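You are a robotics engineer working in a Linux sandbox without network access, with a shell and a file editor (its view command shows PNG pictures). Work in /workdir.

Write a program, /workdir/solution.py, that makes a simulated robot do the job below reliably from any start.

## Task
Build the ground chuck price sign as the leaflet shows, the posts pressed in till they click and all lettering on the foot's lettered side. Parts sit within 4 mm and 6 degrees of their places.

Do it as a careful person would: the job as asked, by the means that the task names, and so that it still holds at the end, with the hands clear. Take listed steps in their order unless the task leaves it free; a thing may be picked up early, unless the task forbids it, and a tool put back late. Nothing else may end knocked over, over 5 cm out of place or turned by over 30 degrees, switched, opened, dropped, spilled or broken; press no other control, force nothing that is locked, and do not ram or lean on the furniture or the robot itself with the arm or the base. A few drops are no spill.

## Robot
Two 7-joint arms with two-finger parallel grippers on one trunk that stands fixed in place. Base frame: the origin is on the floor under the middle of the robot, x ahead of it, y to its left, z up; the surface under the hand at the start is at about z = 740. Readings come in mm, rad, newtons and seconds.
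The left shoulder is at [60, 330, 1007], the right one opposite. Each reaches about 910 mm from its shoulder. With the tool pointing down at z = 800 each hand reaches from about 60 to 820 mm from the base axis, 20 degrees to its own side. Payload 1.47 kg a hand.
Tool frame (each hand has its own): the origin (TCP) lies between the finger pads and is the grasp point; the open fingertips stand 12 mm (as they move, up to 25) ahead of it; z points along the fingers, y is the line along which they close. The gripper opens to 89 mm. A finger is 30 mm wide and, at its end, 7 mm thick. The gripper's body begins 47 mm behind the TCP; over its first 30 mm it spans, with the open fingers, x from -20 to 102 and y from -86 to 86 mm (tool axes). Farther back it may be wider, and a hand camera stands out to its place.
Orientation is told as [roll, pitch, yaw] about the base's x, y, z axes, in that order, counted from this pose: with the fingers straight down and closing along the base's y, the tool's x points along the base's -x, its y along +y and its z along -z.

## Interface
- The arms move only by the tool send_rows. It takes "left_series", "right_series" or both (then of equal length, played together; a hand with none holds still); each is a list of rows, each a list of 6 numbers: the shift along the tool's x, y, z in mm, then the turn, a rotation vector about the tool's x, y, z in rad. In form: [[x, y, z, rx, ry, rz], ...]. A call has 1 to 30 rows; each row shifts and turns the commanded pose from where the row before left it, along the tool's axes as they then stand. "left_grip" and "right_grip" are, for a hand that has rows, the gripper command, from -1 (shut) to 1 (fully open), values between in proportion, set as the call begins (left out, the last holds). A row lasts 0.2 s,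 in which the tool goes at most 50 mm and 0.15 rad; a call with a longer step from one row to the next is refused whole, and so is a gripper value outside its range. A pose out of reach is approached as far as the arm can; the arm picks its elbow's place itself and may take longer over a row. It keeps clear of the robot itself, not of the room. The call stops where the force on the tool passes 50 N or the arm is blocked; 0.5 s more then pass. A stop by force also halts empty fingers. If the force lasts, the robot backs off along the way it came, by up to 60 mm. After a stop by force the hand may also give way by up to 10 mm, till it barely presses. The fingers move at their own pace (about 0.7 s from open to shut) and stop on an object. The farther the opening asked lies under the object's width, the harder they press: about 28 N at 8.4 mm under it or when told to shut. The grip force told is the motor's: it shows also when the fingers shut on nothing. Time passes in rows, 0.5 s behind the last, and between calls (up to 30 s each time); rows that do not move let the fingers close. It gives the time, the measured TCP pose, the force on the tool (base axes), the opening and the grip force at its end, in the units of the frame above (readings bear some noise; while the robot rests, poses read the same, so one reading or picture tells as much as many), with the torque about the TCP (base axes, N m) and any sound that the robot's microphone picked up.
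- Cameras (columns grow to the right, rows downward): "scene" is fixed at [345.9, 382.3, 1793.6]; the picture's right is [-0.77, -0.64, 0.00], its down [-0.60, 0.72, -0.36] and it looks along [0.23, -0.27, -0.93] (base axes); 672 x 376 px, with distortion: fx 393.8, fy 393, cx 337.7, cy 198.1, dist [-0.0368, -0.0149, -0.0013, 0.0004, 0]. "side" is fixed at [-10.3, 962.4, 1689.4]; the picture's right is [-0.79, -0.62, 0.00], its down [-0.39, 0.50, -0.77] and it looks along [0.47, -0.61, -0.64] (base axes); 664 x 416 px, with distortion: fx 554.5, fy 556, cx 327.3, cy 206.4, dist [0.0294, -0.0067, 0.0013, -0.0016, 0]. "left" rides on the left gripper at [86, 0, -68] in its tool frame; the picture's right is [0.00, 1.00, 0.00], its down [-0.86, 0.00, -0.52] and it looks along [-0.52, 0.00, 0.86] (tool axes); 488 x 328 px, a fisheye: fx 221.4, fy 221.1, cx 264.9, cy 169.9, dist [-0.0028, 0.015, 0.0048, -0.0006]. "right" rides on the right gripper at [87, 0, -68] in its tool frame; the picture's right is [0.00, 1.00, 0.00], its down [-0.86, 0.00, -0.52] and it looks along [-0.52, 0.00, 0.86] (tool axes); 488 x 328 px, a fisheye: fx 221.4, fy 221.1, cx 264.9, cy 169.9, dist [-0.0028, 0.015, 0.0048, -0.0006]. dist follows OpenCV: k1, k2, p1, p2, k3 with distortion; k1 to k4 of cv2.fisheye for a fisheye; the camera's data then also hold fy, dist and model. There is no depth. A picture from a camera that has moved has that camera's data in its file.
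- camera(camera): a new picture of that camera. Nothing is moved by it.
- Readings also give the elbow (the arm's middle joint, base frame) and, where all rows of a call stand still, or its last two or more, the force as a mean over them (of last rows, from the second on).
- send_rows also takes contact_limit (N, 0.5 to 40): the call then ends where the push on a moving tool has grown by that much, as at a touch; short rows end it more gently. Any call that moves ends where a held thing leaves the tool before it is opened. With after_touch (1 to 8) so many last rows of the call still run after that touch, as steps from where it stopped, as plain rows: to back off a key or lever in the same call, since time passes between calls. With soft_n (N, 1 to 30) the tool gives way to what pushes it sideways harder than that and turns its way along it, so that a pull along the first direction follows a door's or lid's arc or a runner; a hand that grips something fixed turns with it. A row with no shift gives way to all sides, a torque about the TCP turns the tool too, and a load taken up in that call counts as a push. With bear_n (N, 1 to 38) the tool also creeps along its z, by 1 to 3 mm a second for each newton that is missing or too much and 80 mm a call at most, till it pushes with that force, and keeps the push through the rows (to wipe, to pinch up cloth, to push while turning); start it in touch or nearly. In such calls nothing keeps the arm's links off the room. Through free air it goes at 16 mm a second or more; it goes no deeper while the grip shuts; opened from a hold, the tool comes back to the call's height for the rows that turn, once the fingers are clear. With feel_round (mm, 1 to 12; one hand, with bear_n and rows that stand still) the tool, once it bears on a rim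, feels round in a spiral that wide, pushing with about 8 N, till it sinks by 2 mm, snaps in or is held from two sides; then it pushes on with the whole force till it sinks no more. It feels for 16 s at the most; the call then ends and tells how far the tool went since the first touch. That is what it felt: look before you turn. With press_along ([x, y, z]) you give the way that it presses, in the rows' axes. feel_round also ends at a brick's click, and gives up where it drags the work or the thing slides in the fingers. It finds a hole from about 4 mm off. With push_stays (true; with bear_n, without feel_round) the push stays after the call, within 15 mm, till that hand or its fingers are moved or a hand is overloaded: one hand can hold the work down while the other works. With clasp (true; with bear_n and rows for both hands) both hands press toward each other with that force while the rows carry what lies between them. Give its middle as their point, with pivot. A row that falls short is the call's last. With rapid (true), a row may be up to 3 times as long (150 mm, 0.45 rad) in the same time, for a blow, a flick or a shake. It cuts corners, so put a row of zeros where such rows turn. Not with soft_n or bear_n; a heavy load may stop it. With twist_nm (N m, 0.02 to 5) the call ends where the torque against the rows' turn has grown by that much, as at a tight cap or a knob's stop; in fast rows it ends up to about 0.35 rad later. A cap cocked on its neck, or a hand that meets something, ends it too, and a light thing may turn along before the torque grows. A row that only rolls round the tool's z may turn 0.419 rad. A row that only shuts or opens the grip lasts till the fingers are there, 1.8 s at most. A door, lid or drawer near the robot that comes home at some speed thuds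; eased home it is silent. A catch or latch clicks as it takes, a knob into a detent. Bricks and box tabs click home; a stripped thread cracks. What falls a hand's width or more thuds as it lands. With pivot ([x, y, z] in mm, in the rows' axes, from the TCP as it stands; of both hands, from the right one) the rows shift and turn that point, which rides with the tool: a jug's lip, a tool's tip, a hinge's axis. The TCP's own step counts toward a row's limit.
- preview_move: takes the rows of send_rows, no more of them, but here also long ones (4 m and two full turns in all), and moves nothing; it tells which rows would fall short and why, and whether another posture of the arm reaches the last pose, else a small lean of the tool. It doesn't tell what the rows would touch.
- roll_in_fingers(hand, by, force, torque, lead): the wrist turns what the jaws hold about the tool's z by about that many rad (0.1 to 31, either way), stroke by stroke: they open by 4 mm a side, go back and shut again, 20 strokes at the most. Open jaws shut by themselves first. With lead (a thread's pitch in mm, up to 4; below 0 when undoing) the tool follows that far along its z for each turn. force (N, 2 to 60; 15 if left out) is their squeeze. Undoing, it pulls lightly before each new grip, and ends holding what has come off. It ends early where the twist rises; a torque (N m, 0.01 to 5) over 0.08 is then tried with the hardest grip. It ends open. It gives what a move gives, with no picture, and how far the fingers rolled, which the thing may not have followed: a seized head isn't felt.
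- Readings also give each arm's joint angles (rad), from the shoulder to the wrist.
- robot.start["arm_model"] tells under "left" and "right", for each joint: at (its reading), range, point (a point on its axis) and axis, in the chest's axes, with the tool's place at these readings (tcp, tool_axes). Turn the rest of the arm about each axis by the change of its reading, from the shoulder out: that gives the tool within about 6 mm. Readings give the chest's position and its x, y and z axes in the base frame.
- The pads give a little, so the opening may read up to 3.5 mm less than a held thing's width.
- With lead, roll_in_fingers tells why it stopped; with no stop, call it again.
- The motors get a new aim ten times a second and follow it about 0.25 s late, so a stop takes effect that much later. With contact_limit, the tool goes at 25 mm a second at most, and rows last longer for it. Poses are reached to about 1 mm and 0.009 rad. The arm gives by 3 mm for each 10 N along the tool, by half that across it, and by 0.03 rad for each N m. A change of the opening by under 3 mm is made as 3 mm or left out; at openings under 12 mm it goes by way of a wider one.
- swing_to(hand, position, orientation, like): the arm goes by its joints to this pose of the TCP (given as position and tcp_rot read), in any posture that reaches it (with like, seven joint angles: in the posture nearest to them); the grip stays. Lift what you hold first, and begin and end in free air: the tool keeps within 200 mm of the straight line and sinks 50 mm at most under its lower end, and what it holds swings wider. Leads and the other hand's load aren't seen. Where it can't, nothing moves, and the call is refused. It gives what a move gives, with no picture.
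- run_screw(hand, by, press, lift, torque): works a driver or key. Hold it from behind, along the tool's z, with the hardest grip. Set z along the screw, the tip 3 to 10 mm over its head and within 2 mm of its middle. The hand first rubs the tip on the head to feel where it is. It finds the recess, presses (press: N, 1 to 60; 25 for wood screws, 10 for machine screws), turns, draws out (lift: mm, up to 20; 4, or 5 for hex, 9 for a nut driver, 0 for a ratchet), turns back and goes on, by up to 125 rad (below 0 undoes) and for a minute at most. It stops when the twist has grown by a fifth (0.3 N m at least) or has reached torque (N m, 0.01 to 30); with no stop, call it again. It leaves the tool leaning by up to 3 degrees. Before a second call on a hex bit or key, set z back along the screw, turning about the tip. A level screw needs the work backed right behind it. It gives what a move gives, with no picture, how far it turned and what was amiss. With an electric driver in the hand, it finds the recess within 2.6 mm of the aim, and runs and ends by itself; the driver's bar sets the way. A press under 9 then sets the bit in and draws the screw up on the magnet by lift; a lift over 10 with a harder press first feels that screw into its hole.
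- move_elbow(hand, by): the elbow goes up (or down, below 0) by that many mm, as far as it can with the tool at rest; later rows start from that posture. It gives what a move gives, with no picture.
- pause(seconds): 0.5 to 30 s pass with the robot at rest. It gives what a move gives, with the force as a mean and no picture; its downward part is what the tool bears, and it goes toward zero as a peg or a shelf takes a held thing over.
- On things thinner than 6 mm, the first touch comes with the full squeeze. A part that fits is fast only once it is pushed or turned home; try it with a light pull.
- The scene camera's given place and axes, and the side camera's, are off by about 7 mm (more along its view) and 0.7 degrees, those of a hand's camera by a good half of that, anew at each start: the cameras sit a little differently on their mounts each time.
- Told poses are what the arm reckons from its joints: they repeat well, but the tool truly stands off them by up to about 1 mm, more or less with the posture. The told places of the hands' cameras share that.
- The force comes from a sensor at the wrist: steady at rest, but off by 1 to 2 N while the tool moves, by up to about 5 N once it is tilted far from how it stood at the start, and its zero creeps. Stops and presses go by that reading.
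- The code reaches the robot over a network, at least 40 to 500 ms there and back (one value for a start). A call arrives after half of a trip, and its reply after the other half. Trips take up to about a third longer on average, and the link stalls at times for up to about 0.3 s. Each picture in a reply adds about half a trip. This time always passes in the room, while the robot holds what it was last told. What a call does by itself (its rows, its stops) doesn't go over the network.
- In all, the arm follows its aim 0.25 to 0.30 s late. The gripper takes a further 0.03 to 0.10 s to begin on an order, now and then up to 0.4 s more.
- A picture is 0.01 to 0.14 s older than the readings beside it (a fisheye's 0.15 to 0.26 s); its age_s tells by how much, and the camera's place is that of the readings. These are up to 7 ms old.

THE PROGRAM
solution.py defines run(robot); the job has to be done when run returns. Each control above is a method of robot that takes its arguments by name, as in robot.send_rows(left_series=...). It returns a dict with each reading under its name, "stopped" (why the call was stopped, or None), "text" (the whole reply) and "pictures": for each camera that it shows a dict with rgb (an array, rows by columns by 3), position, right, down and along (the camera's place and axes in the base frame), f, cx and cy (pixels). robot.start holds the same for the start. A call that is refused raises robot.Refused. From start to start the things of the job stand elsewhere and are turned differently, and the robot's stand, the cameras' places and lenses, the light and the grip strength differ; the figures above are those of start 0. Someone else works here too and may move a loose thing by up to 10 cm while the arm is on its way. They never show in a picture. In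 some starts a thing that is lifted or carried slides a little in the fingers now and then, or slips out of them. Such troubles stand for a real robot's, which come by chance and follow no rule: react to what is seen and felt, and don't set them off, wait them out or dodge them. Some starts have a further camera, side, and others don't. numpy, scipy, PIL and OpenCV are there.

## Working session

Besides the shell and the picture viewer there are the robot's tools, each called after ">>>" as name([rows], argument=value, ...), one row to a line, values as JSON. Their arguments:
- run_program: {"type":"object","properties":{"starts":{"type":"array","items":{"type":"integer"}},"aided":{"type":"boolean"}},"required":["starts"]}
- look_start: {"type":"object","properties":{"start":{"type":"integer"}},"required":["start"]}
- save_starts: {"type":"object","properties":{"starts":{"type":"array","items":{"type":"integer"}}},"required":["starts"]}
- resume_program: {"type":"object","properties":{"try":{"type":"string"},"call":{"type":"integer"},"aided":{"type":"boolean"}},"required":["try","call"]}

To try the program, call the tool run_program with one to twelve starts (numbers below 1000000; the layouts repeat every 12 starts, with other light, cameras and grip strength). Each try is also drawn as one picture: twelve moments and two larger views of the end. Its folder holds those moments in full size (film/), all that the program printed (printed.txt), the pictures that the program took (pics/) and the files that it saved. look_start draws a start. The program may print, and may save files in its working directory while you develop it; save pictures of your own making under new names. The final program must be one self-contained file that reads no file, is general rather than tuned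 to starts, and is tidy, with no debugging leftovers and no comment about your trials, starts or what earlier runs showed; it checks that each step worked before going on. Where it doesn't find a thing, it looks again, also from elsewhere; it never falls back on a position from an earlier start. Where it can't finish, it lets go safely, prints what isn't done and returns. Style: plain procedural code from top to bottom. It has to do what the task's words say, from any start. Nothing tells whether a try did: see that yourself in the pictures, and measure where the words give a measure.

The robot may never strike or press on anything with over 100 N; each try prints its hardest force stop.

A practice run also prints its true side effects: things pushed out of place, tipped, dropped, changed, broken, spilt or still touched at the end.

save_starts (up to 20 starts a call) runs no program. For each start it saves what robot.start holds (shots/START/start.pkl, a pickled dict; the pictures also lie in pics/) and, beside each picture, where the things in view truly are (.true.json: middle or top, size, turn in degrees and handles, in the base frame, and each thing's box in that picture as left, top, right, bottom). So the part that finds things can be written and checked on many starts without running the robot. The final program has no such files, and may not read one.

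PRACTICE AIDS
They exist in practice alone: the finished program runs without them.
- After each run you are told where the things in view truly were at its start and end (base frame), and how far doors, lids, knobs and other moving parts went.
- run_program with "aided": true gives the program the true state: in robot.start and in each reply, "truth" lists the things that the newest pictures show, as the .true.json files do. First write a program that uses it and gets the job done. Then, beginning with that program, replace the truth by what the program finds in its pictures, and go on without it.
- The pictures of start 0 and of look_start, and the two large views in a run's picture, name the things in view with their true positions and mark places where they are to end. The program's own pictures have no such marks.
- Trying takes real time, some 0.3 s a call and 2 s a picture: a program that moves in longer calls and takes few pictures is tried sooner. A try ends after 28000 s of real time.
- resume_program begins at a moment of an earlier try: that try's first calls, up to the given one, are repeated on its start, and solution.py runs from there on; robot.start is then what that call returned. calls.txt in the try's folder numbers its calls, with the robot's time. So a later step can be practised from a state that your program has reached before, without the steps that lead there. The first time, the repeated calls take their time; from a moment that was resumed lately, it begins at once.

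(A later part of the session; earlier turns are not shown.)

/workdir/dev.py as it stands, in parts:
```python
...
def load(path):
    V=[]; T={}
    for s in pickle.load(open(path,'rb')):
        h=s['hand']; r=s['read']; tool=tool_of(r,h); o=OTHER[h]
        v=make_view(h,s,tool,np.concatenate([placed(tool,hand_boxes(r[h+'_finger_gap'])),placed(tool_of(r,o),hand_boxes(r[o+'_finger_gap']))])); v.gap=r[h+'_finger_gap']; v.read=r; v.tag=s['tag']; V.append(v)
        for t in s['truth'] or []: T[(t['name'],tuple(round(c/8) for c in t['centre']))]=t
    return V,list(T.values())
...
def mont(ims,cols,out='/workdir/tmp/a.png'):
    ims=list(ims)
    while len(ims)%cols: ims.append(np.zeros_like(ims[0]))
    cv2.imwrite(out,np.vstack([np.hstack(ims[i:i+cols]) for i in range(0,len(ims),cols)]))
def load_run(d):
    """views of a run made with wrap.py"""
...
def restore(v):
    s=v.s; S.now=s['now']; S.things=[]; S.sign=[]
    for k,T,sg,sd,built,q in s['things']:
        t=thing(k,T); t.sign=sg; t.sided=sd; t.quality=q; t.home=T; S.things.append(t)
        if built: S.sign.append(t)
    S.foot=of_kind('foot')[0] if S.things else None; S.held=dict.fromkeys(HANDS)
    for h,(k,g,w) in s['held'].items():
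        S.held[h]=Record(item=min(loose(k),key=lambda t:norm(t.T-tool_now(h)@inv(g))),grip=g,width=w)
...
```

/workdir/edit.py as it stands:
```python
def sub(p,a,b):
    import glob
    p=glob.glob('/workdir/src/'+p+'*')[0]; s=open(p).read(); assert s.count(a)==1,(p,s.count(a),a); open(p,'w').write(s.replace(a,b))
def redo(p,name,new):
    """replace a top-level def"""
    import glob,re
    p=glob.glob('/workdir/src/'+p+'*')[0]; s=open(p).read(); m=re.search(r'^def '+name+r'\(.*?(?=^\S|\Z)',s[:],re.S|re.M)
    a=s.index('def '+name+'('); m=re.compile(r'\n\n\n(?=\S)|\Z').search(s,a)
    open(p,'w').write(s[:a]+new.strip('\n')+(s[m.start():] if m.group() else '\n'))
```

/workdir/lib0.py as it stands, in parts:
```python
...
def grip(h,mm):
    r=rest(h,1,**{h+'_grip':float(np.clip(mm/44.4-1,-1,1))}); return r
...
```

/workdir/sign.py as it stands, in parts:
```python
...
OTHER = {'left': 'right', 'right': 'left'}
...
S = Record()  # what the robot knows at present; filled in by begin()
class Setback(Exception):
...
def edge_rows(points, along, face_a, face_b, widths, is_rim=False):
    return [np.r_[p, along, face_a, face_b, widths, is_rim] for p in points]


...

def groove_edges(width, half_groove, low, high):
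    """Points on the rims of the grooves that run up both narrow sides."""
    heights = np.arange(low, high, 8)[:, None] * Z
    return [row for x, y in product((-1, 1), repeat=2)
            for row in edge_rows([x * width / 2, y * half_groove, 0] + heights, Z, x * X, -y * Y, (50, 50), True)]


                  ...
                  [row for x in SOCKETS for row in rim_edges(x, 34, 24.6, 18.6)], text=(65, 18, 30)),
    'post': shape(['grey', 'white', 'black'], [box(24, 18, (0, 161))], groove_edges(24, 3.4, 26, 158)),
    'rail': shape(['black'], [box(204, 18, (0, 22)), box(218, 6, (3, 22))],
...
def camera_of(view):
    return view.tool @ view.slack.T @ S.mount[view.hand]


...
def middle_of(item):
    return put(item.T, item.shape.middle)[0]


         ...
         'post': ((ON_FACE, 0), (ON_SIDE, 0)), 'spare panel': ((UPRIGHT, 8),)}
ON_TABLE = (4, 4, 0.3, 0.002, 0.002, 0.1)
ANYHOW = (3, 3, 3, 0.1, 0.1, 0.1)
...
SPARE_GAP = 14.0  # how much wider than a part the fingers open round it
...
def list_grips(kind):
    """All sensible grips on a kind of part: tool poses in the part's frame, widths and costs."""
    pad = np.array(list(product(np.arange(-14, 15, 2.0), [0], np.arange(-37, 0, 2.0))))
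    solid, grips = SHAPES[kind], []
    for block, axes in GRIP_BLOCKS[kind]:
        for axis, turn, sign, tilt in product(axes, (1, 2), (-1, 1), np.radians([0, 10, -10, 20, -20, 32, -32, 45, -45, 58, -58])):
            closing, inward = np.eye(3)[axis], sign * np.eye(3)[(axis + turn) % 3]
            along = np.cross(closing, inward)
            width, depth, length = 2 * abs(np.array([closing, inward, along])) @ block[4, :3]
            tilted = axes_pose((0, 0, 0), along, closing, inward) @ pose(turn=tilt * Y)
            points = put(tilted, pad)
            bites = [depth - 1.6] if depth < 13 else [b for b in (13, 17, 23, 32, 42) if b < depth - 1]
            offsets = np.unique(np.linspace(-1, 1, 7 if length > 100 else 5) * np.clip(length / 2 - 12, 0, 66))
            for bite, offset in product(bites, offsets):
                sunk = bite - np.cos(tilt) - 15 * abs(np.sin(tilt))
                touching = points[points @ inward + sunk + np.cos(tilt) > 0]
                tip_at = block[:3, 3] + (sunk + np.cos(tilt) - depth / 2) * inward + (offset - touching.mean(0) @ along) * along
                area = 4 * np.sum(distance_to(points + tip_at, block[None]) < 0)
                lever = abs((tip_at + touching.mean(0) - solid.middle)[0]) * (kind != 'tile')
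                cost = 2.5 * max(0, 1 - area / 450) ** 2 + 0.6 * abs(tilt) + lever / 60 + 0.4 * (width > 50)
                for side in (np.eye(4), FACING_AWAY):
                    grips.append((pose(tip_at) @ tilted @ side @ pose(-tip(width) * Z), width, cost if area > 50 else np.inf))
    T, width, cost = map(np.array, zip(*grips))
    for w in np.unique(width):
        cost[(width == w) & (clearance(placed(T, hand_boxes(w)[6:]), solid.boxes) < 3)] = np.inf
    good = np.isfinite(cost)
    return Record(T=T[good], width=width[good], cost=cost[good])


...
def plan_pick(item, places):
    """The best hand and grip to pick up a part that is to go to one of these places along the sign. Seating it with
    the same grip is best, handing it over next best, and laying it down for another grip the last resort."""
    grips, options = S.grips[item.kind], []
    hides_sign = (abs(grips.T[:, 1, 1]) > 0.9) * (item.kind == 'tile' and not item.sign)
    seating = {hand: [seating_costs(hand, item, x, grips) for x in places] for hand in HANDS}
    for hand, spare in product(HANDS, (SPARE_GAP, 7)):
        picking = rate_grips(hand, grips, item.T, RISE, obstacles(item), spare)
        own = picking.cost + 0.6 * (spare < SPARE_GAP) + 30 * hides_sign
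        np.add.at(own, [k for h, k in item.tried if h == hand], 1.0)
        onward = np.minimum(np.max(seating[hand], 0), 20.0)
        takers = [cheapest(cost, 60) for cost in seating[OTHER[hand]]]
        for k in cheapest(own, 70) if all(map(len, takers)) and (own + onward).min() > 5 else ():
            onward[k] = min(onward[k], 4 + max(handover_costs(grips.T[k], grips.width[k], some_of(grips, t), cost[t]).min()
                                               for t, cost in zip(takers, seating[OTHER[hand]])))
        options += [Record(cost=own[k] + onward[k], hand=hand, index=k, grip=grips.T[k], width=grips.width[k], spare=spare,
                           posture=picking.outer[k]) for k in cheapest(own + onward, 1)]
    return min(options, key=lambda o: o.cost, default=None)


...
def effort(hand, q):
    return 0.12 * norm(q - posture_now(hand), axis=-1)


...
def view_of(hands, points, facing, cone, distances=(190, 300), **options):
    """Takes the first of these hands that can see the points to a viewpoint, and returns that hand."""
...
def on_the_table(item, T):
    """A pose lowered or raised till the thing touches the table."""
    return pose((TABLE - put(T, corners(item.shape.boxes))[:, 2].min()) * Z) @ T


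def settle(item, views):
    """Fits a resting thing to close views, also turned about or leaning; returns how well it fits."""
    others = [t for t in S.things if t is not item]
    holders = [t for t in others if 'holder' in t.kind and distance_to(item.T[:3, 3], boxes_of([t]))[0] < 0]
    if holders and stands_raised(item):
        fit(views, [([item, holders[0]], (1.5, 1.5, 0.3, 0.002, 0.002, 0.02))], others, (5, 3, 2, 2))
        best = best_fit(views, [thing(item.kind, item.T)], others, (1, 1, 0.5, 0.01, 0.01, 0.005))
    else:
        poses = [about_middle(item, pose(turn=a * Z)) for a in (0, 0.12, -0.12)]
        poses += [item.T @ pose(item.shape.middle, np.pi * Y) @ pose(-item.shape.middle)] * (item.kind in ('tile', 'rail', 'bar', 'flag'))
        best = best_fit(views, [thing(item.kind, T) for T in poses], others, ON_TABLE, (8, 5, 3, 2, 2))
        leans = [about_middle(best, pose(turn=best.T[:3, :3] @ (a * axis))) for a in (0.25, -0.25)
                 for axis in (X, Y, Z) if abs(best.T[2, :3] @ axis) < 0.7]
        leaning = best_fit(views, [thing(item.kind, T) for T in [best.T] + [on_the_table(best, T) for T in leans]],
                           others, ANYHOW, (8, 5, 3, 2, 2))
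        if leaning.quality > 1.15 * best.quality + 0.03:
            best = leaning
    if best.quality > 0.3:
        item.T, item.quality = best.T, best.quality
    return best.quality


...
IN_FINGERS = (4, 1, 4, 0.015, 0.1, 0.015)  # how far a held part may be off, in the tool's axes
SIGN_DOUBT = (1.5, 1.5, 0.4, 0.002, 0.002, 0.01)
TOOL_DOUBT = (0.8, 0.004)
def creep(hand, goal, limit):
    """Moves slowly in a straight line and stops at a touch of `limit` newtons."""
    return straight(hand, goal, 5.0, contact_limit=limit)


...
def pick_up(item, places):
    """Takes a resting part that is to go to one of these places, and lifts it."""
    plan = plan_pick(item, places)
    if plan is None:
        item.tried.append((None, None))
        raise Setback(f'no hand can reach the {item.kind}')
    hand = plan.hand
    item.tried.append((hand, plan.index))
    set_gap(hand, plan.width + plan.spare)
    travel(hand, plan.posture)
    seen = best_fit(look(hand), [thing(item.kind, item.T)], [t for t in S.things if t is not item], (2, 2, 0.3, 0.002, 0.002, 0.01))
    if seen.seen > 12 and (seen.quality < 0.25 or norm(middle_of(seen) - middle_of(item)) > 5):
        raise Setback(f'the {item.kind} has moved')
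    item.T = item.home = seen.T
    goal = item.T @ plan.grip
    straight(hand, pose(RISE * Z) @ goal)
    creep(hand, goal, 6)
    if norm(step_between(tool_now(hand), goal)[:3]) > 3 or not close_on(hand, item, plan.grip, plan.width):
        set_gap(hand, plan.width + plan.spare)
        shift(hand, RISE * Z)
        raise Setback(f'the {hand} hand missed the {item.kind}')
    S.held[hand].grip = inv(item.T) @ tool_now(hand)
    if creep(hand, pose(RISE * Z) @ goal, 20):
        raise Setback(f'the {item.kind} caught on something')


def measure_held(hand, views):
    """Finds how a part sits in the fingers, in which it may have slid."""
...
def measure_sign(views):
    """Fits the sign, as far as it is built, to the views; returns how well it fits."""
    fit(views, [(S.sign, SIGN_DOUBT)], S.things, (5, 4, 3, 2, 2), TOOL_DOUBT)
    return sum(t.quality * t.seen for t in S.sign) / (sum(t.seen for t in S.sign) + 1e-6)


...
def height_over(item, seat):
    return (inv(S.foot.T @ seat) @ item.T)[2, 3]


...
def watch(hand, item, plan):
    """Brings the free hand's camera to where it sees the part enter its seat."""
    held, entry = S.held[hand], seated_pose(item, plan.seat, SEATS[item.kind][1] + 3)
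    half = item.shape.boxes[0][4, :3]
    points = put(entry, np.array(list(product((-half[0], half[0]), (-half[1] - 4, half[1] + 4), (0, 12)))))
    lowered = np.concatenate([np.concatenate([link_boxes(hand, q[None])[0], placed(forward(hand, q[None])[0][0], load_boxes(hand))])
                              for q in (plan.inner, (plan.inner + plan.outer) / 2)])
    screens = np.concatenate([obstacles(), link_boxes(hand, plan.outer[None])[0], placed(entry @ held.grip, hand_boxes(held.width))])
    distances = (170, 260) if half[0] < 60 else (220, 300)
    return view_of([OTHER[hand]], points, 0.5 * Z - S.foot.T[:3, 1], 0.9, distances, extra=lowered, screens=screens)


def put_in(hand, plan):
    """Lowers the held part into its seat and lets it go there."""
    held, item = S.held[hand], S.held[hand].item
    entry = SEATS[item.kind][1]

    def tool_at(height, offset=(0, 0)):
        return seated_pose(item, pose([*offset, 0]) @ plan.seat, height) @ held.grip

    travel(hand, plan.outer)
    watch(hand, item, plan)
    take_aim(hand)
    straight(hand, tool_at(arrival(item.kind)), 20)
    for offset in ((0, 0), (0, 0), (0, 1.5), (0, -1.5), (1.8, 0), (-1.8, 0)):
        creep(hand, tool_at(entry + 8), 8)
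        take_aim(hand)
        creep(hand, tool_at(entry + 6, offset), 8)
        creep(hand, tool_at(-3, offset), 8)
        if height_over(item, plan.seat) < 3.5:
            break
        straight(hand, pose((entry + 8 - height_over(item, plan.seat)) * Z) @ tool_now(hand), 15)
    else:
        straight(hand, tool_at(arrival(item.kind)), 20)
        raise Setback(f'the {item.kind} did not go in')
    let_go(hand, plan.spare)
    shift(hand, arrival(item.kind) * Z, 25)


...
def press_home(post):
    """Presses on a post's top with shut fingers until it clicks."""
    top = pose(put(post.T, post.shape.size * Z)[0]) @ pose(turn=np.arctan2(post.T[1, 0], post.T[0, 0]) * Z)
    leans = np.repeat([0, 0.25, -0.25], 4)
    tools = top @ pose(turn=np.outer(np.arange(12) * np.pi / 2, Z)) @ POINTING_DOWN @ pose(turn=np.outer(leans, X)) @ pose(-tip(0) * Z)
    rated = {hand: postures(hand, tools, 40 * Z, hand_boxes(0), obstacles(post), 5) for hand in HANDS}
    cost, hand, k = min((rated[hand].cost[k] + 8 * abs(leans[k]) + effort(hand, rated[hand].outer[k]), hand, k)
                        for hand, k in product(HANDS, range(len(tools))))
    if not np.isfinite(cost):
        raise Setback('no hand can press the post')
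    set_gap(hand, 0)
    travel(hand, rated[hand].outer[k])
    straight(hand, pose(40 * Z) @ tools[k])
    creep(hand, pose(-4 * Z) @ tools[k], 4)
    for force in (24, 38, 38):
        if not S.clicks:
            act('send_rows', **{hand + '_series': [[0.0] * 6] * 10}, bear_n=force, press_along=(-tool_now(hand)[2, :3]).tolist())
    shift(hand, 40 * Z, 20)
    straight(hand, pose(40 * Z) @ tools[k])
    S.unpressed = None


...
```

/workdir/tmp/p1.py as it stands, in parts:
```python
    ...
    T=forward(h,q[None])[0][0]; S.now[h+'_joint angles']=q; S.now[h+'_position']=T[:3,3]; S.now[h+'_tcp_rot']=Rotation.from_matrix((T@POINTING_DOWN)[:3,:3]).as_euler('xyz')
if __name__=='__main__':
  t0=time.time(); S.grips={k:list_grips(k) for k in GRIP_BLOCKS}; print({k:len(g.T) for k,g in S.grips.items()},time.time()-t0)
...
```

>>> run_program(starts=[0,1], aided=true)

```text
start 0: the program ran to its end; ended at 943 s after 556 calls; force stops 0; side effects: none; picture: runs/011_start0/film.png
truly, at the start (base frame, mm): price rail middle [663.0, 366.0, 751.0], turned 91.0 degrees; dollar tile middle [381.0, -215.0, 746.0], turned 12.0 degrees; figure three tile middle [586.0, -316.0, 746.0], turned -175.0 degrees; point tile middle [588.0, -197.0, 772.0], turned -106.0 degrees; figure nine tile middle [710.0, 24.0, 746.0], turned -95.0 degrees; figure eight tile middle [730.0, -96.0, 746.0], turned 175.0 degrees; ground chuck panel middle [594.0, 387.0, 774.0], turned -87.0 degrees; cross bar middle [733.0, 433.0, 755.0], turned -88.0 degrees; offer flag middle [725.0, 142.0, 777.0], turned -111.0 degrees; grooved post middle [817.0, -51.0, 828.0], turned -82.0 degrees; grooved post middle [825.0, -110.0, 828.0], turned -82.0 degrees; figure four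 tile middle [528.0, -198.0, 781.0], turned -90.0 degrees; tile holder middle [528.0, -230.0, 750.0], turned -90.0 degrees; figure six tile middle [528.0, -326.0, 780.0], turned -90.0 degrees; figure seven tile middle [633.0, -198.0, 781.0], turned -90.0 degrees; tile holder middle [633.0, -230.0, 750.0], turned -90.0 degrees
truly, at the end (base frame, mm): price rail middle [608.0, 99.0, 787.0], turned -90.0 degrees; dollar tile middle [608.0, 178.0, 818.0], turned -90.0 degrees; figure three tile middle [586.0, -316.0, 746.0], turned -175.0 degrees; point tile middle [608.0, 99.0, 818.0], turned -90.0 degrees; figure nine tile middle [608.0, 60.0, 818.0], turned -91.0 degrees; figure eight tile middle [608.0, 21.0, 818.0], turned -90.0 degrees; ground chuck panel middle [594.0, 387.0, 774.0], turned -87.0 degrees; cross bar middle [733.0, 433.0, 755.0], turned -88.0 degrees; offer flag middle [725.0, 142.0, 777.0], turned -111.0 degrees; grooved post middle [608.0, 215.0, 835.0], turned -90.0 degrees; grooved post middle [608.0, -15.0, 835.0], turned -90.0 degrees; ground round panel middle [508.0, 430.0, 774.0], turned -90.0 degrees; panel holder middle [508.0, 430.0, 748.0], turned -90.0 degrees; figure six tile middle [528.0, -326.0, 780.0], turned -90.0 degrees; panel holder middle [594.0, 387.0, 748.0], turned -87.0 degrees
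no hand can reach the tile
no hand can reach the tile
no hand can reach the tile
no hand can reach the tile
no hand can reach the tile
no hand can reach the tile
Not done: tile [-40]
calls 556 pics 105 real 783 cpu 66 built 8

start 1: the program ran to its end; ended at 1329 s after 896 calls; force stops 1, the hardest at 50 N; side effects: none; picture: runs/011_start1/film.png
truly, at the start (base frame, mm): price rail middle [688.0, 382.0, 751.0], turned 100.0 degrees; dollar tile middle [400.0, -152.0, 746.0], turned -87.0 degrees; figure three tile middle [681.0, -311.0, 746.0], turned 5.0 degrees; point tile middle [465.0, 12.0, 746.0], turned 100.0 degrees; figure nine tile middle [403.0, -106.0, 746.0], turned 119.0 degrees; figure eight tile middle [885.0, -245.0, 746.0], turned 137.0 degrees; ground chuck panel middle [606.0, 300.0, 774.0], turned -93.0 degrees; cross bar middle [746.0, 345.0, 755.0], turned -90.0 degrees; offer flag middle [726.0, -96.0, 777.0], turned -73.0 degrees; grooved post middle [738.0, -235.0, 828.0], turned -90.0 degrees; grooved post middle [738.0, -295.0, 828.0], turned -90.0 degrees; figure four tile middle [528.0, -298.0, 781.0], turned -90.0 degrees; ground round panel middle [508.0, 330.0, 774.0], turned -90.0 degrees; figure seven tile middle [633.0, -298.0, 781.0], turned -90.0 degrees; tile holder middle [528.0, -330.0, 750.0], turned -90.0 degrees; panel holder middle [508.0, 330.0, 748.0], turned -90.0 degrees
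truly, at the end (base frame, mm): price rail middle [608.0, 1.0, 787.0], turned -90.0 degrees; dollar tile middle [608.0, 79.0, 818.0], turned -90.0 degrees; figure three tile middle [608.0, 40.0, 818.0], turned -90.0 degrees; point tile middle [465.0, 12.0, 746.0], turned 100.0 degrees; figure nine tile middle [609.0, -38.0, 818.0], turned -90.0 degrees; figure eight tile middle [608.0, -77.0, 818.0], turned -90.0 degrees; ground chuck panel middle [606.0, 300.0, 774.0], turned -93.0 degrees; cross bar middle [746.0, 345.0, 755.0], turned -90.0 degrees; offer flag middle [726.0, -96.0, 777.0], turned -73.0 degrees; grooved post middle [608.0, 115.0, 835.0], turned -91.0 degrees; grooved post middle [608.0, -115.0, 835.0], turned -90.0 degrees; figure six tile middle [528.0, -426.0, 780.0], turned -90.0 degrees; ground round panel middle [508.0, 330.0, 774.0], turned -90.0 degrees; panel holder middle [508.0, 330.0, 748.0], turned -90.0 degrees; figure four tile middle [528.0, -298.0, 781.0], turned -90.0 degrees; tile holder middle [528.0, -330.0, 750.0], turned -90.0 degrees
the post did not go in
the post did not go in
the post did not go in
the post did not go in
the post did not go in
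no hand can reach the tile
no hand can reach the tile
no hand can reach the tile
no hand can reach the tile
no hand can reach the tile
no hand can reach the tile
Not done: tile [0]
calls 896 pics 191 real 1192 cpu 86 built 8
```

```bash
cd /workdir; ls runs; ./lg 011_start0 | sed -n '/^> examine <rail/,$p' | grep -v -E "@ view|swing.*dq0.[01]. *$|truth sign foot|< put_in None|< pick_up None|< hand_over None" | head -150 | cut -c1-140
```

```text
002_start0
004_start0
005_start4
006_start4
007_start12
007_start13
007_start14
007_start15
007_start16
007_start17
007_start18
007_start19
007_start20
007_start21
007_start22
007_start23
008_start0
009_start0
010_start0
011_start0
011_start1
> examine <rail [662.59 365.74 750.87] q0.81>
 < settle 0.81 <rail [663.19 365.51 750.88] q0.81> cpu0.2
 ink rail [None, '0.039 d0.56 s1.00'] None
< examine None <rail [663.19 365.51 750.88] q0.81> cpu0.6
 truth price rail est-true [0.19 -0.49 -0.12] yaw 91.0 tilt 0 est yaw 90.7 tilt 0.0
> pick_up <rail [663.19 365.51 750.88] q0.81> .
 < plan_pick {cost=0.93 hand=left width=18.00 spare=14.00} <rail [663.19 365.51 750.88] q0.81> cpu0.7
 # 191 send_ l [643.4 392.6 873.8] F [0. 0.1 0.1] gap 31.9 n1 
 # 196 send_ l [663.7 368.3 846.] F [0. -0.2 0.3] gap 31.9 n1 
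 # 197 send_ l [663.7 368.7 776.8] F [-0.2 0.1 0.3] gap 31.9 n14 contact_limit=6 
 # 198 send_ l [663.8 368.7 776.9] F [-0.8 0. 1.7] gap 18.0 n1 
 # 199 send_ l [663.5 368.6 846.6] F [-0.1 -0.1 -0.5] gap 18.0 n14 contact_limit=20 
> put_in left {cost=0.54 spare=14.00}
 # 204 swing r [572.3 -225.2 998.9] F [2.4 0.3 3.] gap 0.0 dq0.23 
 < watch right cpu0.1
 < measure_sign 0.63 cpu0.0
 < measure_held 0.46 cpu0.1
 truth price rail est-true [0.51 -1.27 -0.25] yaw -90.0 tilt 0 est yaw -89.6 tilt 0.3
 # 209 send_ l [606.9 96.9 978.8] F [-0.2 -0.2 -0.7] gap 18.0 n1 
 # 210 send_ l [607.1 98.2 960.1] F [0. -0.1 -0.6] gap 18.0 n4 contact_limit=8 
 < measure_sign 0.64 cpu0.0
 < measure_held 0.45 cpu0.1
 truth price rail est-true [0.85 -1.55 -0.23] yaw -90.0 tilt 0 est yaw -90.2 tilt 0.3
 # 214 send_ l [607.2 97. 957.6] F [-0.2 0.2 -0.5] gap 18.0 n1 contact_limit=8 
 # 215 send_ l [607.3 98.2 813.] F [1.7 -1.9 1.6] gap 18.0 n30 contact_limit=8 
 # 216 send_ l [606.9 99.1 812.1] F [0.1 0.1 0.2] gap 32.4 n1 
 # 217 send_ l [607.1 99.3 976.4] F [-0.2 -0.1 0.] gap 32.4 n7 
 < measure_sign 0.56 cpu0.0
< sits_right . <rail [607.92 99.99 786.56] q0.81> cpu0.1
 truth price rail est-true [-0.08 -1.19 -0.13] yaw -90.0 tilt 0 est yaw -90.1 tilt 0.1
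> examine <tile [381.15 -215.83 745.85] q0.84>
 < settle 0.76 <tile [381.31 -215.97 745.6] q0.76> cpu0.1
 ink tile [None, '0.004 d0.74 s1.00'] None
< examine None <tile [381.31 -215.97 745.6] q0.76> cpu0.7
 truth dollar tile est-true [0.31 -0.97 -0.4] yaw 12.0 tilt 90 est yaw 11.6 tilt 90.0
> pick_up <tile [381.31 -215.97 745.6] q0.76> .
 < plan_pick {cost=5.82 hand=left width=36.00 spare=14.00} <tile [381.31 -215.97 745.6] q0.76> cpu13.6
 # 234 send_ l [299.5 559.9 1040.1] F [-0.2 0. 0.1] gap 50.4 n1 
 # 237 swing l [709.9 267.2 1236.2] F [0. 0.3 0.3] gap 50.4 dq0.21 
 # 242 send_ l [378.4 -207.8 833.8] F [-0.3 0.1 0.2] gap 50.4 n1 
 # 243 send_ l [379.1 -207.8 765.3] F [-0.1 -0.4 0.4] gap 50.4 n14 contact_limit=6 
 # 244 send_ l [379.2 -207.8 765.4] F [-0.2 -0.2 0.3] gap 36.0 n1 
 # 245 send_ l [379.3 -207.9 835.] F [-0.3 0.2 0.1] gap 36.0 n14 contact_limit=20 
> show left
 < measure_held 0.56 cpu0.1
 truth dollar tile est-true [0.11 -3.38 -0.56] yaw 141.0 tilt 110 est yaw 141.6 tilt 110.9
 ink tile ['0.572 d1.24 s1.00', '0.054 d1.75 s1.00'] None
< show None cpu0.5
< plan_handover {width=12.00} cpu0.5
> hand_over left {width=12.00}
 # 254 send_ r [470.9 -60.5 950.8] F [1.7 -2.2 -0.8] gap 25.9 n1 
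 < measure_held 0.51 cpu0.1
 truth dollar tile est-true [0.07 1.83 2.95] yaw 0.0 tilt 63 est yaw -0.7 tilt 69.2
 # 263 send_ r [421.1 -104. 982.3] F [0.9 -2.5 -1.7] gap 25.9 n1 
 # 264 send_ r [393.3 -41.4 962.8] F [1.1 -2.4 -1.1] gap 25.9 n15 contact_limit=5 
 # 265 send_ r [393.5 -41.9 962.6] F [0.6 -1.7 -1.] gap 13.2 n1 
 # 266 send_ l [383.3 13.1 960.4] F [-0.1 -0.3 0.1] gap 49.9 n1 
 # 267 send_ l [393.1 40.8 1012.7] F [-0.3 -0.4 0.5] gap 49.9 n2 
> put_in right {cost=0.45 spare=14.00}
 < watch left cpu0.2
 < measure_sign 0.62 cpu0.0
 < measure_held 0.70 cpu0.1
 truth dollar tile est-true [0.78 0.13 0.07] yaw -89.0 tilt 1 est yaw -90.2 tilt 1.2
 # 279 send_ r [608.4 170.1 942.4] F [0.7 -0.7 -0.3] gap 12.0 n1 
 # 280 send_ r [608.5 170. 880.9] F [0.6 -0.5 -0.3] gap 12.0 n13 contact_limit=8 
 < measure_sign 0.59 cpu0.0
 < measure_held 0.78 cpu0.1
 truth dollar tile est-true [0.79 0.32 0.2] yaw -89.0 tilt 0 est yaw -90.2 tilt 0.2
 # 284 send_ r [607.2 169.6 878.3] F [0. -0.9 -0.2] gap 12.0 n1 contact_limit=8 
 # 285 send_ r [608.1 170. 860.4] F [-0.9 -3.2 3.2] gap 12.0 n5 contact_limit=8 
 # 286 send_ r [607.9 169.9 860.3] F [0.6 -0.4 -0.4] gap 25.9 n1 
 # 287 send_ r [608. 170.6 938.3] F [0.1 -0.5 -1.4] gap 25.9 n4 
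 < measure_sign 0.59 cpu0.0
< sits_right . <tile $ [608.66 180.39 817.85] q0.76> cpu0.1
 truth dollar tile est-true [0.71 0.95 -0.36] yaw -89.0 tilt 0 est yaw -90.0 tilt 0.1
> examine <tile [587.37 -197.97 771.72] q0.82>
 < settle 0.69 <tile [587.47 -197.42 771.25] q0.69> cpu0.1
 ink tile [None, '0.157 d0.52 s1.00'] None
< examine None <tile . [587.47 -197.42 771.25] q0.69> cpu0.7
 truth point tile est-true [-0.53 -0.42 -0.75] yaw -106.0 tilt 0 est yaw -105.5 tilt 0.0
> pick_up <tile . [587.47 -197.42 771.25] q0.69> .
 < plan_pick {cost=0.42 hand=left width=36.00 spare=14.00} <tile . [587.47 -197.42 771.25] q0.69> cpu1.2
 # 303 send_ l [299.8 560.2 1040.1] F [-0.2 0.2 0.2] gap 49.9 n1 
 # 313 send_ l [584.3 -198.7 866.4] F [0. 0.1 0.2] gap 49.9 n1 
 # 314 send_ l [586.6 -196.4 797.8] F [0. 0.1 0.] gap 49.9 n14 contact_limit=6 
 # 315 send_ l [586.5 -196.5 798.] F [0.1 0.2 0.2] gap 36.0 n1 
 # 316 send_ l [585.8 -196. 868.4] F [-0.3 0.1 -0.7] gap 36.0 n14 contact_limit=20 
> put_in left {cost=0.17 spare=14.00}
 < watch right cpu0.2
 < measure_sign 0.60 cpu0.1
 < measure_held 0.66 cpu0.1
 truth point tile est-true [-0.72 -0.61 -1.01] yaw -90.0 tilt 0 est yaw -90.1 tilt 1.3
 # 326 send_ l [608.7 100.1 926.6] F [0. 0.3 -0.1] gap 36.0 n1 
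 # 327 send_ l [607.9 99.6 865.2] F [0. 0.1 -0.1] gap 36.0 n13 contact_limit=8 
 < measure_sign 0.62 cpu0.1
 < measure_held 0.71 cpu0.1
 truth point tile est-true [-0.48 -0.48 0.31] yaw -90.0 tilt 1 est yaw -89.6 tilt 1.4
 # 331 send_ l [606.6 99.1 861.7] F [0. 0.1 -0.2] gap 36.0 n1 contact_limit=8 
 # 332 send_ l [607. 100.2 844.1] F [-1.8 0.8 6.1] gap 36.0 n5 contact_limit=8 
 # 333 send_ l [606.9 100.4 844.] F [-0.1 0. 0.2] gap 49.9 n1 
 # 334 send_ l [606.1 100.9 921.5] F [0.1 0.1 -0.2] gap 49.9 n4 
 < measure_sign 0.58 cpu0.1
< sits_right . <tile . [608.21 100.24 818.33] q0.69> cpu0.1
 truth point tile est-true [-0.06 -1.32 -0.27] yaw -90.0 tilt 0 est yaw -89.9 tilt 0.1
> examine <tile [586.03 -316.28 745.79] q0.76>
 < settle 0.70 <tile [586.43 -316.27 745.36] q0.70> cpu0.1
 ink tile [None, '0.015 d0.89 s1.00'] None
< examine None <tile [586.43 -316.27 745.36] q0.70> cpu0.7
 truth figure three tile est-true [0.43 -0.27 -0.64] yaw -175.0 tilt 90 est yaw -174.8 tilt 90.0
> pick_up <tile [586.43 -316.27 745.36] q0.70> .
 < plan_pick None <tile [586.43 -316.27 745.36] q0.70> cpu0.9
< pick_up SETBACK no hand can reach the tile
> examine <tile [586.43 -316.27 745.36] q0.70>
 < settle 0.71 <tile [586.61 -316.38 745.09] q0.71> cpu0.1
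 ink tile [None, '0.016 d0.89 s1.00'] None
< examine None <tile [586.61 -316.38 745.09] q0.71> cpu0.7
 truth figure three tile est-true [0.61 -0.38 -0.91] yaw -175.0 tilt 90 est yaw -174.4 tilt 90.0
> pick_up <tile [586.61 -316.38 745.09] q0.71> .
 < plan_pick None <tile [586.61 -316.38 745.09] q0.71> cpu0.9
< pick_up SETBACK no hand can reach the tile
> examine <tile [709.05 23.41 745.85] q0.67>
 < settle 0.63 <tile [709.29 23.43 745.79] q0.63> cpu0.1
 ink tile [None, '0.005 d0.78 s1.00'] None
< examine None <tile [709.29 23.43 745.79] q0.63> cpu0.4
 truth figure nine tile est-true [-0.71 -0.57 -0.21] yaw -95.0 tilt 90 est yaw -95.2 tilt 90.0
> pick_up <tile [709.29 23.43 745.79] q0.63> .
 < plan_pick {cost=5.96 hand=right width=36.00 spare=14.00} <tile [709.29 23.43 745.79] q0.63> cpu5.2
 # 382 send_ r [299.9 -560.2 1040.3] F [0.3 -0.3 0.] gap 49.9 n1 
 # 391 send_ r [715.3 23.3 837.1] F [0.5 -0.3 0.5] gap 49.9 n1 
 # 392 send_ r [714.4 25.2 768.1] F [0.6 -0.5 0.] gap 49.9 n14 contact_limit=6 
 # 393 send_ r [714.4 25. 768.1] F [0.4 -0.7 0.5] gap 36.0 n1 
 # 394 send_ r [714.6 23.5 837.1] F [0.6 -0.5 -0.2] gap 36.0 n14 contact_limit=20 
> show right
 < measure_held 0.75 cpu0.1
 truth figure nine tile est-true [0.74 -1.42 0.45] yaw -139.0 tilt 85 est yaw -140.6 tilt 84.9
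 ink tile ['0.526 d1.22 s0.99', None] None
< show None cpu0.8
< plan_handover {width=12.00} cpu0.5
> hand_over right {width=12.00}
 # 405 send_ l [427.9 86.3 1010.] F [0. -0.3 -0.2] gap 25.9 n1 
 # 407 swing l [453.1 33.3 1044.7] F [-0.2 -0.3 0.] gap 25.9 dq0.34 
 < measure_held 0.76 cpu0.1
 truth figure nine tile est-true [-1.15 -0.24 -1.37] yaw -159.0 tilt 36 est yaw -159.3 tilt 34.8
 # 411 send_ l [450.3 35.7 1042.6] F [-0.1 -0.3 -0.1] gap 25.9 n1 
 # 412 send_ l [432.6 -0.7 985.] F [-0.2 -0.2 0.1] gap 25.9 n15 contact_limit=5 
 # 413 send_ l [432.3 -0.7 984.7] F [-0.4 -0.5 0.2] gap 12.0 n1 
 # 414 send_ r [435.7 -41.2 953.4] F [0.8 -2.3 -1.5] gap 49.9 n1 
 # 415 send_ r [467. -82.5 983.3] F [-0.2 -1.7 -1.4] gap 49.9 n2 
> put_in left {cost=0.28 spare=14.00}
 < watch right cpu0.2
```

```bash
cd /workdir; ./lg 011_start1 | sed -n '/^> examine <post/,$p' | grep -v -E "swing.*dq0.[01]. *$|< put_in None|< pick_up None|< hand_over None" | head -70 | cut -c1-150; grep -n "50 N\|force on the tool pass" runs/011_start1/log.txt | cut -c1-300
```

```text
> examine <post [738.31 -235.44 828.46] q0.46>
 @ view 18 right call 87
 @ view 19 right call 90
 < settle 0.58 <post [737.58 -235.22 827.87] q0.58> cpu0.0
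< examine None <post [737.58 -235.22 827.87] q0.58> cpu0.4
 truth grooved post est-true [-0.42 -0.22 -0.13] yaw -90.0 tilt 0 est yaw 89.9 tilt 0.4
> pick_up <post [737.58 -235.22 827.87] q0.58> .
 < plan_pick {cost=0.21 hand=right width=18.00 spare=14.00} <post [737.58 -235.22 827.87] q0.58> cpu1.0
 # 91 send_ r [722. -235.7 1024.3] F [-0.2 0.5 -0.6] gap 31.9 n1 
 @ view 20 right call 94
 # 95 send_ r [737. -236.8 982.8] F [-0.9 0.3 -0.6] gap 31.9 n1 
 # 96 send_ r [737. -237.6 912.6] F [-0.1 0.5 -0.5] gap 31.9 n15 contact_limit=6 
 # 97 send_ r [737.4 -237.2 912.6] F [-0.7 -0.1 0.] gap 18.0 n1 
 # 98 send_ r [738.4 -237.3 981.5] F [-0.2 0.6 -1.9] gap 18.0 n14 contact_limit=20 
> put_in right {cost=0.10 spare=14.00}
 < watch left cpu0.3
 @ view 21 left call 106
 @ view 22 right call 107
 < measure_sign 0.76 cpu0.0
 truth sign foot est-true [1.46 -0. -0.13] yaw -90.0 tilt 0 est yaw -90.1 tilt 0.1
 < measure_held 0.48 cpu0.1
 truth grooved post est-true [0.94 0.23 -2.12] yaw -90.0 tilt 1 est yaw 90.6 tilt 0.5
 # 108 send_ r [608.4 113. 983.7] F [-0.5 0.6 -2.2] gap 18.0 n1 
 # 109 send_ r [608.6 113.1 950.5] F [0.3 0.2 -1.8] gap 18.0 n7 contact_limit=8 
 @ view 23 left call 111
 @ view 24 right call 112
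 < measure_sign 0.73 cpu0.0
 truth sign foot est-true [1.79 -0.02 -0.29] yaw -90.0 tilt 0 est yaw -90.0 tilt 0.1
 < measure_held 0.46 cpu0.1
 truth grooved post est-true [1.31 0.34 -0.16] yaw -91.0 tilt 1 est yaw 90.6 tilt 0.4
 # 113 send_ r [609.2 112. 946.9] F [0.2 0. -2.] gap 18.0 n1 contact_limit=8 
 # 114 send_ r [608.5 112. 918.3] F [-0.4 0.6 0.3] gap 18.0 n7 contact_limit=8 stopped in row 7 (right hand): the force on the tool changed by as much
 # 115 send_ r [608.5 112. 918.3] F [0. 0.2 -0.7] gap 32.5 n1 
 # 116 send_ r [608.7 112. 979.5] F [0.1 0.7 -1.2] gap 32.5 n3 
@ view 25 left call 118
@ view 26 right call 119
 < measure_sign 0.73 cpu0.0
 truth sign foot est-true [1.45 -0.17 -0.38] yaw -90.0 tilt 0 est yaw -90.1 tilt 0.1
< sits_right . <post [609.93 114.82 833.97] q0.58> cpu0.0
 truth grooved post est-true [1.79 -0.01 -2.13] yaw -91.0 tilt 0 est yaw 89.9 tilt 0.1
> press_home <post [609.79 114.99 833.87] q0.58>
 # 120 send_ l [520.6 73.8 881.4] F [-0.1 -0.1 0.] gap 0.0 n1 
 # 125 send_ l [610.1 115.9 979.6] F [0. -0.3 0.] gap 0.0 n1 
 # 126 send_ l [610.6 114.2 940.4] F [0.1 0. 0.9] gap 0.0 n9 contact_limit=4 stopped in row 9 (left hand): the force on the tool changed by as much as
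 # 127 send_ l [612.1 114.6 939.3] F [-7.2 3.2 23.2] gap 0.0 n10 bear_n=24 heard: snap
 # 128 send_ l [610.5 115.2 962.] F [-0.1 0. -0.3] gap 0.0 n3 
 # 129 send_ l [609.6 115.3 978.9] F [0.1 -0.2 0.1] gap 0.0 n1 
< press_home None <post [609.79 114.99 833.87] q0.58> cpu0.1
> examine <post [738.22 -295.43 828.37] q0.58>
 @ view 27 right call 137
 @ view 28 right call 143
 < settle 0.65 <post [738.08 -295.24 827.49] q0.65> cpu0.0
< examine None <post [738.08 -295.24 827.49] q0.65> cpu0.4
 truth grooved post est-true [0.08 -0.24 -0.51] yaw -90.0 tilt 0 est yaw 90.0 tilt 0.3
> pick_up <post [738.08 -295.24 827.49] q0.65> .
 < plan_pick {cost=0.00 hand=right width=24.00 spare=14.00} <post [738.08 -295.24 827.49] q0.65> cpu1.1
 # 144 send_ r [721.5 -263.2 1020.5] F [0.6 0. -1.] gap 38.3 n1 
 @ view 29 right call 148
 # 149 send_ r [737.7 -295.3 971.] F [0.1 0.1 -0.7] gap 38.3 n1 
 # 150 send_ r [738.2 -295.4 901.2] F [0.1 0.2 -0.7] gap 38.3 n15 contact_limit=6 
 # 151 send_ r [738.2 -295.5 901.4] F [-0.1 0.2 -0.9] gap 24.1 n1 
 # 152 send_ r [738.6 -294.8 970.2] F [-0.3 0.2 -2.3] gap 24.1 n14 contact_limit=20 
> put_in right {cost=0.12 spare=14.00}
 < watch left cpu0.2
 @ view 30 left call 158
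 @ view 31 right call 159
 < measure_sign 0.70 cpu0.0
 truth sign foot est-true [0.58 -0.48 -0.38] yaw -90.0 tilt 0 est yaw -90.0 tilt 0.1
 < measure_held 0.70 cpu0.1
 truth grooved post est-true [-0.75 -0.2 -0.33] yaw -90.0 tilt 0 est yaw 89.7 tilt 2.1
734: # 449 send_ r [ 610.7 -114.5  939.7] F [-0.3  0.1 -0.1] gap 0.0 n10 bear_n=24 stopped in row 5 (right hand): the force on the tool passed its limit at 50 N (the readings are from after the stop); the commanded pose is now the measured one heard: snap
```

```bash
cd /workdir; ./lg 011_start1 | sed -n '/^> examine <post/,$p' | grep -v -E "swing.*dq0.[01]. *$|< put_in None|< pick_up None|< hand_over None|measure_sign|truth sign" | sed -n '57,100p' | cut -c1-130; sed -n 700,738p runs/011_start1/log.txt | grep "#" | cut -c1-120
```

```text
> put_in right {cost=0.12 spare=14.00}
 < watch left cpu0.2
 @ view 30 left call 158
 @ view 31 right call 159
 < measure_held 0.70 cpu0.1
 truth grooved post est-true [-0.75 -0.2 -0.33] yaw -90.0 tilt 0 est yaw 89.7 tilt 2.1
 # 160 send_ r [611.9 -114.9 967.9] F [0. -0.2 -2.6] gap 24.1 n1 
 # 161 send_ r [612.6 -114.6 937.9] F [-0.3 0.1 -1.7] gap 24.1 n7 contact_limit=8 
 @ view 32 left call 163
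 @ view 33 right call 164
 < measure_held 0.69 cpu0.1
 truth grooved post est-true [1.47 -0.36 -3.83] yaw -90.0 tilt 2 est yaw 89.8 tilt 0.5
 # 165 send_ r [610.3 -115.3 938.9] F [0.2 0. -1.9] gap 24.1 n1 contact_limit=8 
 # 166 send_ r [610.9 -115.5 928.6] F [0.5 -0.3 -0.8] gap 24.1 n7 contact_limit=8 stopped in row 5 (right hand): the force on the 
 # 167 send_ r [609.7 -115. 940.3] F [0.2 0.3 -2.4] gap 24.1 n1 
 # 168 send_ r [609.8 -115.3 940.8] F [0.2 0.1 -2.2] gap 24.1 n1 contact_limit=8 
 @ view 34 left call 170
 @ view 35 right call 171
 < measure_held 0.69 cpu0.1
 truth grooved post est-true [2.37 0.44 -5.03] yaw -90.0 tilt 4 est yaw 89.2 tilt 3.4
 # 172 send_ r [615.8 -114.7 939.9] F [0.2 0.5 -1.6] gap 24.1 n2 contact_limit=8 
 # 173 send_ r [616.7 -114.9 927.7] F [-0.2 0.2 -0.1] gap 24.1 n7 contact_limit=8 stopped in row 6 (right hand): the force on the 
 # 174 send_ r [615.4 -114.2 941.4] F [0.2 0.2 -2.4] gap 24.1 n1 
 # 175 send_ r [615.6 -114.4 942.6] F [0.3 0.3 -2.1] gap 24.1 n1 contact_limit=8 
 @ view 36 left call 177
 @ view 37 right call 178
 < measure_held 0.76 cpu0.1
 truth grooved post est-true [-1.69 -0.69 -0.87] yaw -89.0 tilt 8 est yaw 90.2 tilt 5.6
 # 179 send_ r [614.4 -114.6 935.6] F [-0.1 0.3 -2.3] gap 24.1 n2 contact_limit=8 
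 # 180 send_ r [615. -114.3 914.1] F [0.1 0.2 -2.9] gap 24.1 n7 contact_limit=8 stopped in row 7 (right hand): the force on the to
 # 181 send_ r [614.2 -114.9 938.8] F [0.2 0.4 -2.5] gap 24.1 n2 
 # 182 send_ r [612.1 -113.8 938.] F [0.3 0.3 -1.9] gap 24.1 n1 contact_limit=8 
 @ view 38 left call 184
 @ view 39 right call 185
 < measure_held 0.68 cpu0.1
 truth grooved post est-true [0.43 -0.12 -1.25] yaw -89.0 tilt 3 est yaw 90.1 tilt 1.4
 # 186 send_ r [611.1 -114.2 935.8] F [0.5 0.4 -2.] gap 24.1 n1 contact_limit=8 
 # 187 send_ r [612.3 -114.2 928.] F [0.2 0.1 -0.5] gap 24.1 n7 contact_limit=8 stopped in row 5 (right hand): the force on the to
 # 188 send_ r [610.5 -114. 937.8] F [0.3 0.3 -2.5] gap 24.1 n1 
 # 189 send_ r [612.5 -115.3 939.] F [0. 0.2 -2.1] gap 24.1 n1 contact_limit=8 
 @ view 40 left call 191
 @ view 41 right call 192
 < measure_held 0.65 cpu0.1
 truth grooved post est-true [0.54 -0.48 -4.22] yaw -90.0 tilt 5 est yaw 89.4 tilt 2.5
 # 431 send_ r [ 601.4 -113.2  927.7] F [-0.2  0.2 -1.9] gap 24.1 n1 contact_limit=8 
 # 432 send_ r [ 602.7 -113.4  921.5] F [-0.7 -0.5 -1.7] gap 24.1 n7 contact_limit=8 stopped in row 4 (right hand): the 
 # 433 send_ r [ 601.3 -112.1  930.4] F [-0.1  0.  -2.1] gap 24.1 n1  
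 # 434 send_ r [ 604.2 -113.9  930.5] F [ 0.1  0.2 -1.9] gap 24.1 n1 contact_limit=8 
 # 438 send_ r [ 603.4 -114.4  928.5] F [ 0.2  0.4 -1.9] gap 24.1 n1 contact_limit=8 
 # 439 send_ r [ 603.  -114.6  902.7] F [-0.4 -0.2  0.3] gap 24.1 n7 contact_limit=8 stopped in row 7 (right hand): the 
 # 440 send_ r [ 603.1 -114.5  902.7] F [-0.1  0.1 -0.3] gap 37.7 n1  
 # 441 send_ r [ 603.  -114.8  964.1] F [ 0.1  0.1 -0.9] gap 37.7 n3  
 # 445 send_ r [ 603.2 -114.8  964.2] F [ 0.1  0.3 -1. ] gap 0.0 n1  
 # 446 swing r [ 608.9 -115.6  978.7] F [ 0.   0.4 -0.3] gap 0.0 dq0.05 
 # 447 send_ r [ 608.6 -115.8  979.1] F [0.1 0.1 0. ] gap 0.0 n1  
 # 448 send_ r [ 608.8 -114.8  940.7] F [0.2 0.3 0.1] gap 0.0 n9 contact_limit=4 stopped in row 9 (right hand): the forc
 # 449 send_ r [ 610.7 -114.5  939.7] F [-0.3  0.1 -0.1] gap 0.0 n10 bear_n=24 stopped in row 5 (right hand): the force 
 # 450 send_ r [ 610.6 -114.4  979.4] F [ 0.4  0.1 -0.3] gap 0.0 n3  
 # 451 send_ r [ 609.2 -115.5  978.3] F [ 0.2  0.2 -1. ] gap 0.0 n1  
# 452 swing l [ 569.5  302.8 1075.2] F [ 0.   0.  -0.3] gap 0.0 dq0.01 
```

```bash
cd /workdir; python - <<'E'
from edit import *
sub('d_',"ON_TABLE = (4, 4, 0.3, 0.002, 0.002, 0.1)","ON_TABLE = (4, 4, 0.01, 1e-4, 1e-4, 0.1)")
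sub('g_',"(1.5, 1.5, 0.3, 0.002, 0.002, 0.02)","(1.5, 1.5, 0.01, 1e-4, 1e-4, 0.02)")
sub('g_',"(1, 1, 0.5, 0.01, 0.01, 0.005)","(1, 1, 0.01, 0.005, 0.005, 0.005)")
sub('g_',"            best = leaning\n","            best = leaning\n            best.T = max(best.T, on_the_table(best, best.T), key=lambda T: T[2, 3])\n")
sub('h_',"(2, 2, 0.3, 0.002, 0.002, 0.01))","(2, 2, 0.01, 1e-4, 1e-4, 0.01))")
sub('h_',"SIGN_DOUBT = (1.5, 1.5, 0.4, 0.002, 0.002, 0.01)","SIGN_DOUBT = (1.0, 1.0, 0.01, 1e-4, 1e-4, 0.005)")
redo('b_','groove_edges','''
def post_edges(half_groove, plug):
    """Points on the rims of the grooves up a post's narrow sides, and round the top of its black plug."""
    rows = []
    for x, y in product((-1, 1), repeat=2):
        rows += edge_rows([12 * x, half_groove * y, 0] + np.arange(plug + 4, 158, 8)[:, None] * Z, Z, x * X, -y * Y, (50, 50), True)
        rows += edge_rows([0, 9 * y, plug] + x * np.arange(1, 11, 3)[:, None] * X, X, y * Y, Z, (50, 50), True)
        rows += edge_rows([12 * x, 0, plug] + y * np.array([[5], [7]]) * Y, Y, x * X, Z, (50, 50), True)
    return rows
''')
sub('b_',"groove_edges(24, 3.4, 26, 158)","post_edges(3.4, 22)")
sub('f_',"+ lever / 60 + 0.4 * (width > 50)","+ lever / 60 + 0.4 * (axis != 1)")
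sub('f_',"own = picking.cost + 0.6 * (spare < SPARE_GAP) + 30 * hides_sign","own = picking.cost + effort(hand, picking.outer) + 0.6 * (spare < SPARE_GAP) + 30 * hides_sign")
sub('h_','''    return view_of([OTHER[hand]], points, 0.5 * Z - S.foot.T[:3, 1], 0.9, distances, extra=lowered, screens=screens)
''','''    along, front = S.foot.T[:3, 0], -S.foot.T[:3, 1]
    along = along * np.sign(along @ S.arm[OTHER[hand]].points[1])
    sights = [(2 * along + front + Z, 0.55), (-2 * along + front + Z, 0.55)] * int(abs(held.grip[0, 1]) > 0.5)
    return any(view_of([OTHER[hand]], points, facing, cone, distances, extra=lowered, screens=screens)
               for facing, cone in sights + [(2 * front + Z, 0.7), (front + Z, 1.2)])
''')
sub('h_','''"""Brings the free hand's camera to where it sees the part enter its seat."""''','''"""Brings the free hand's camera to where it sees the part enter its seat, across the sight of the other camera."""''')
sub('h_','''        creep(hand, tool_at(-3, offset), 8)
        if height_over(item, plan.seat) < 3.5:''','''        creep(hand, tool_at(-6, offset), 8)
        if height_over(item, plan.seat) < 4.5:''')
sub('h_',"for force in (24, 38, 38):","for force in (20, 29, 38, 38):")
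E
cat > tmp/faces.py <<'E'
from dev import *
import glob
F=[]
for p in sorted(glob.glob('runs/*/faces.pkl')):
    f=open(p,'rb')
    while True:
        try: F.append(pickle.load(f)+(p[5:-10],))
        except EOFError: break
if __name__=='__main__':
  ims=[]
  for s,b,d,p in sorted(F,key=lambda f:f[0])[:int(sys.argv[1]) if len(sys.argv)>1 else 99]:
    im=np.nan_to_num(np.exp(b-np.nanmax(b))*255,nan=128).astype(np.uint8); im=cv2.cvtColor(cv2.resize(im,None,fx=3,fy=3),cv2.COLOR_GRAY2BGR); im=cv2.copyMakeBorder(im,16,2,2,2,0); cv2.putText(im,f'{s} {d:.2f}',(2,12),0,.45,(0,255,255),1); ims.append(im)
  mont(ims,12)
E
./py tmp/faces.py
cat > tmp/t2.py <<'E'
from dev import *
V=load_run('011_start1')
for i in (23,32,34,36,40):
    restore(V[i]); W=[V[i],V[i+1]]; measure_sign(W); q=measure_held('right',W); it=S.held['right'].item; t=min([t for t in V[i].s['truth'] if 'grooved' in t['name']],key=lambda t:norm(t['centre']-middle_of(it)))
    print(q,middle_of(it)-t['centre'],t['tilt'],np.degrees(np.arccos(it.T[2,2])), camera_of(V[i])[:3,3])
E
./py tmp/t2.py
```

```text
0.5189357252627494 [ 1.26  0.36 -0.03] 1 0.5412735363511577 [411.56  35.51 859.39]
0.6747890747808534 [-0.52 -0.55 -2.43] 2 2.3248363667854077 [ 407.83 -135.73  895.26]
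0.6868282855423069 [ 3.03  0.49 -4.34] 4 3.07892994606449 [ 407.79 -135.65  895.22]
0.7756189014982992 [-1.44 -0.65 -0.63] 8 5.708174492891774 [ 407.76 -135.68  895.19]
0.6744287673082006 [ 0.9   0.55 -3.79] 5 2.2802802525614516 [ 407.79 -135.54  895.24]
```

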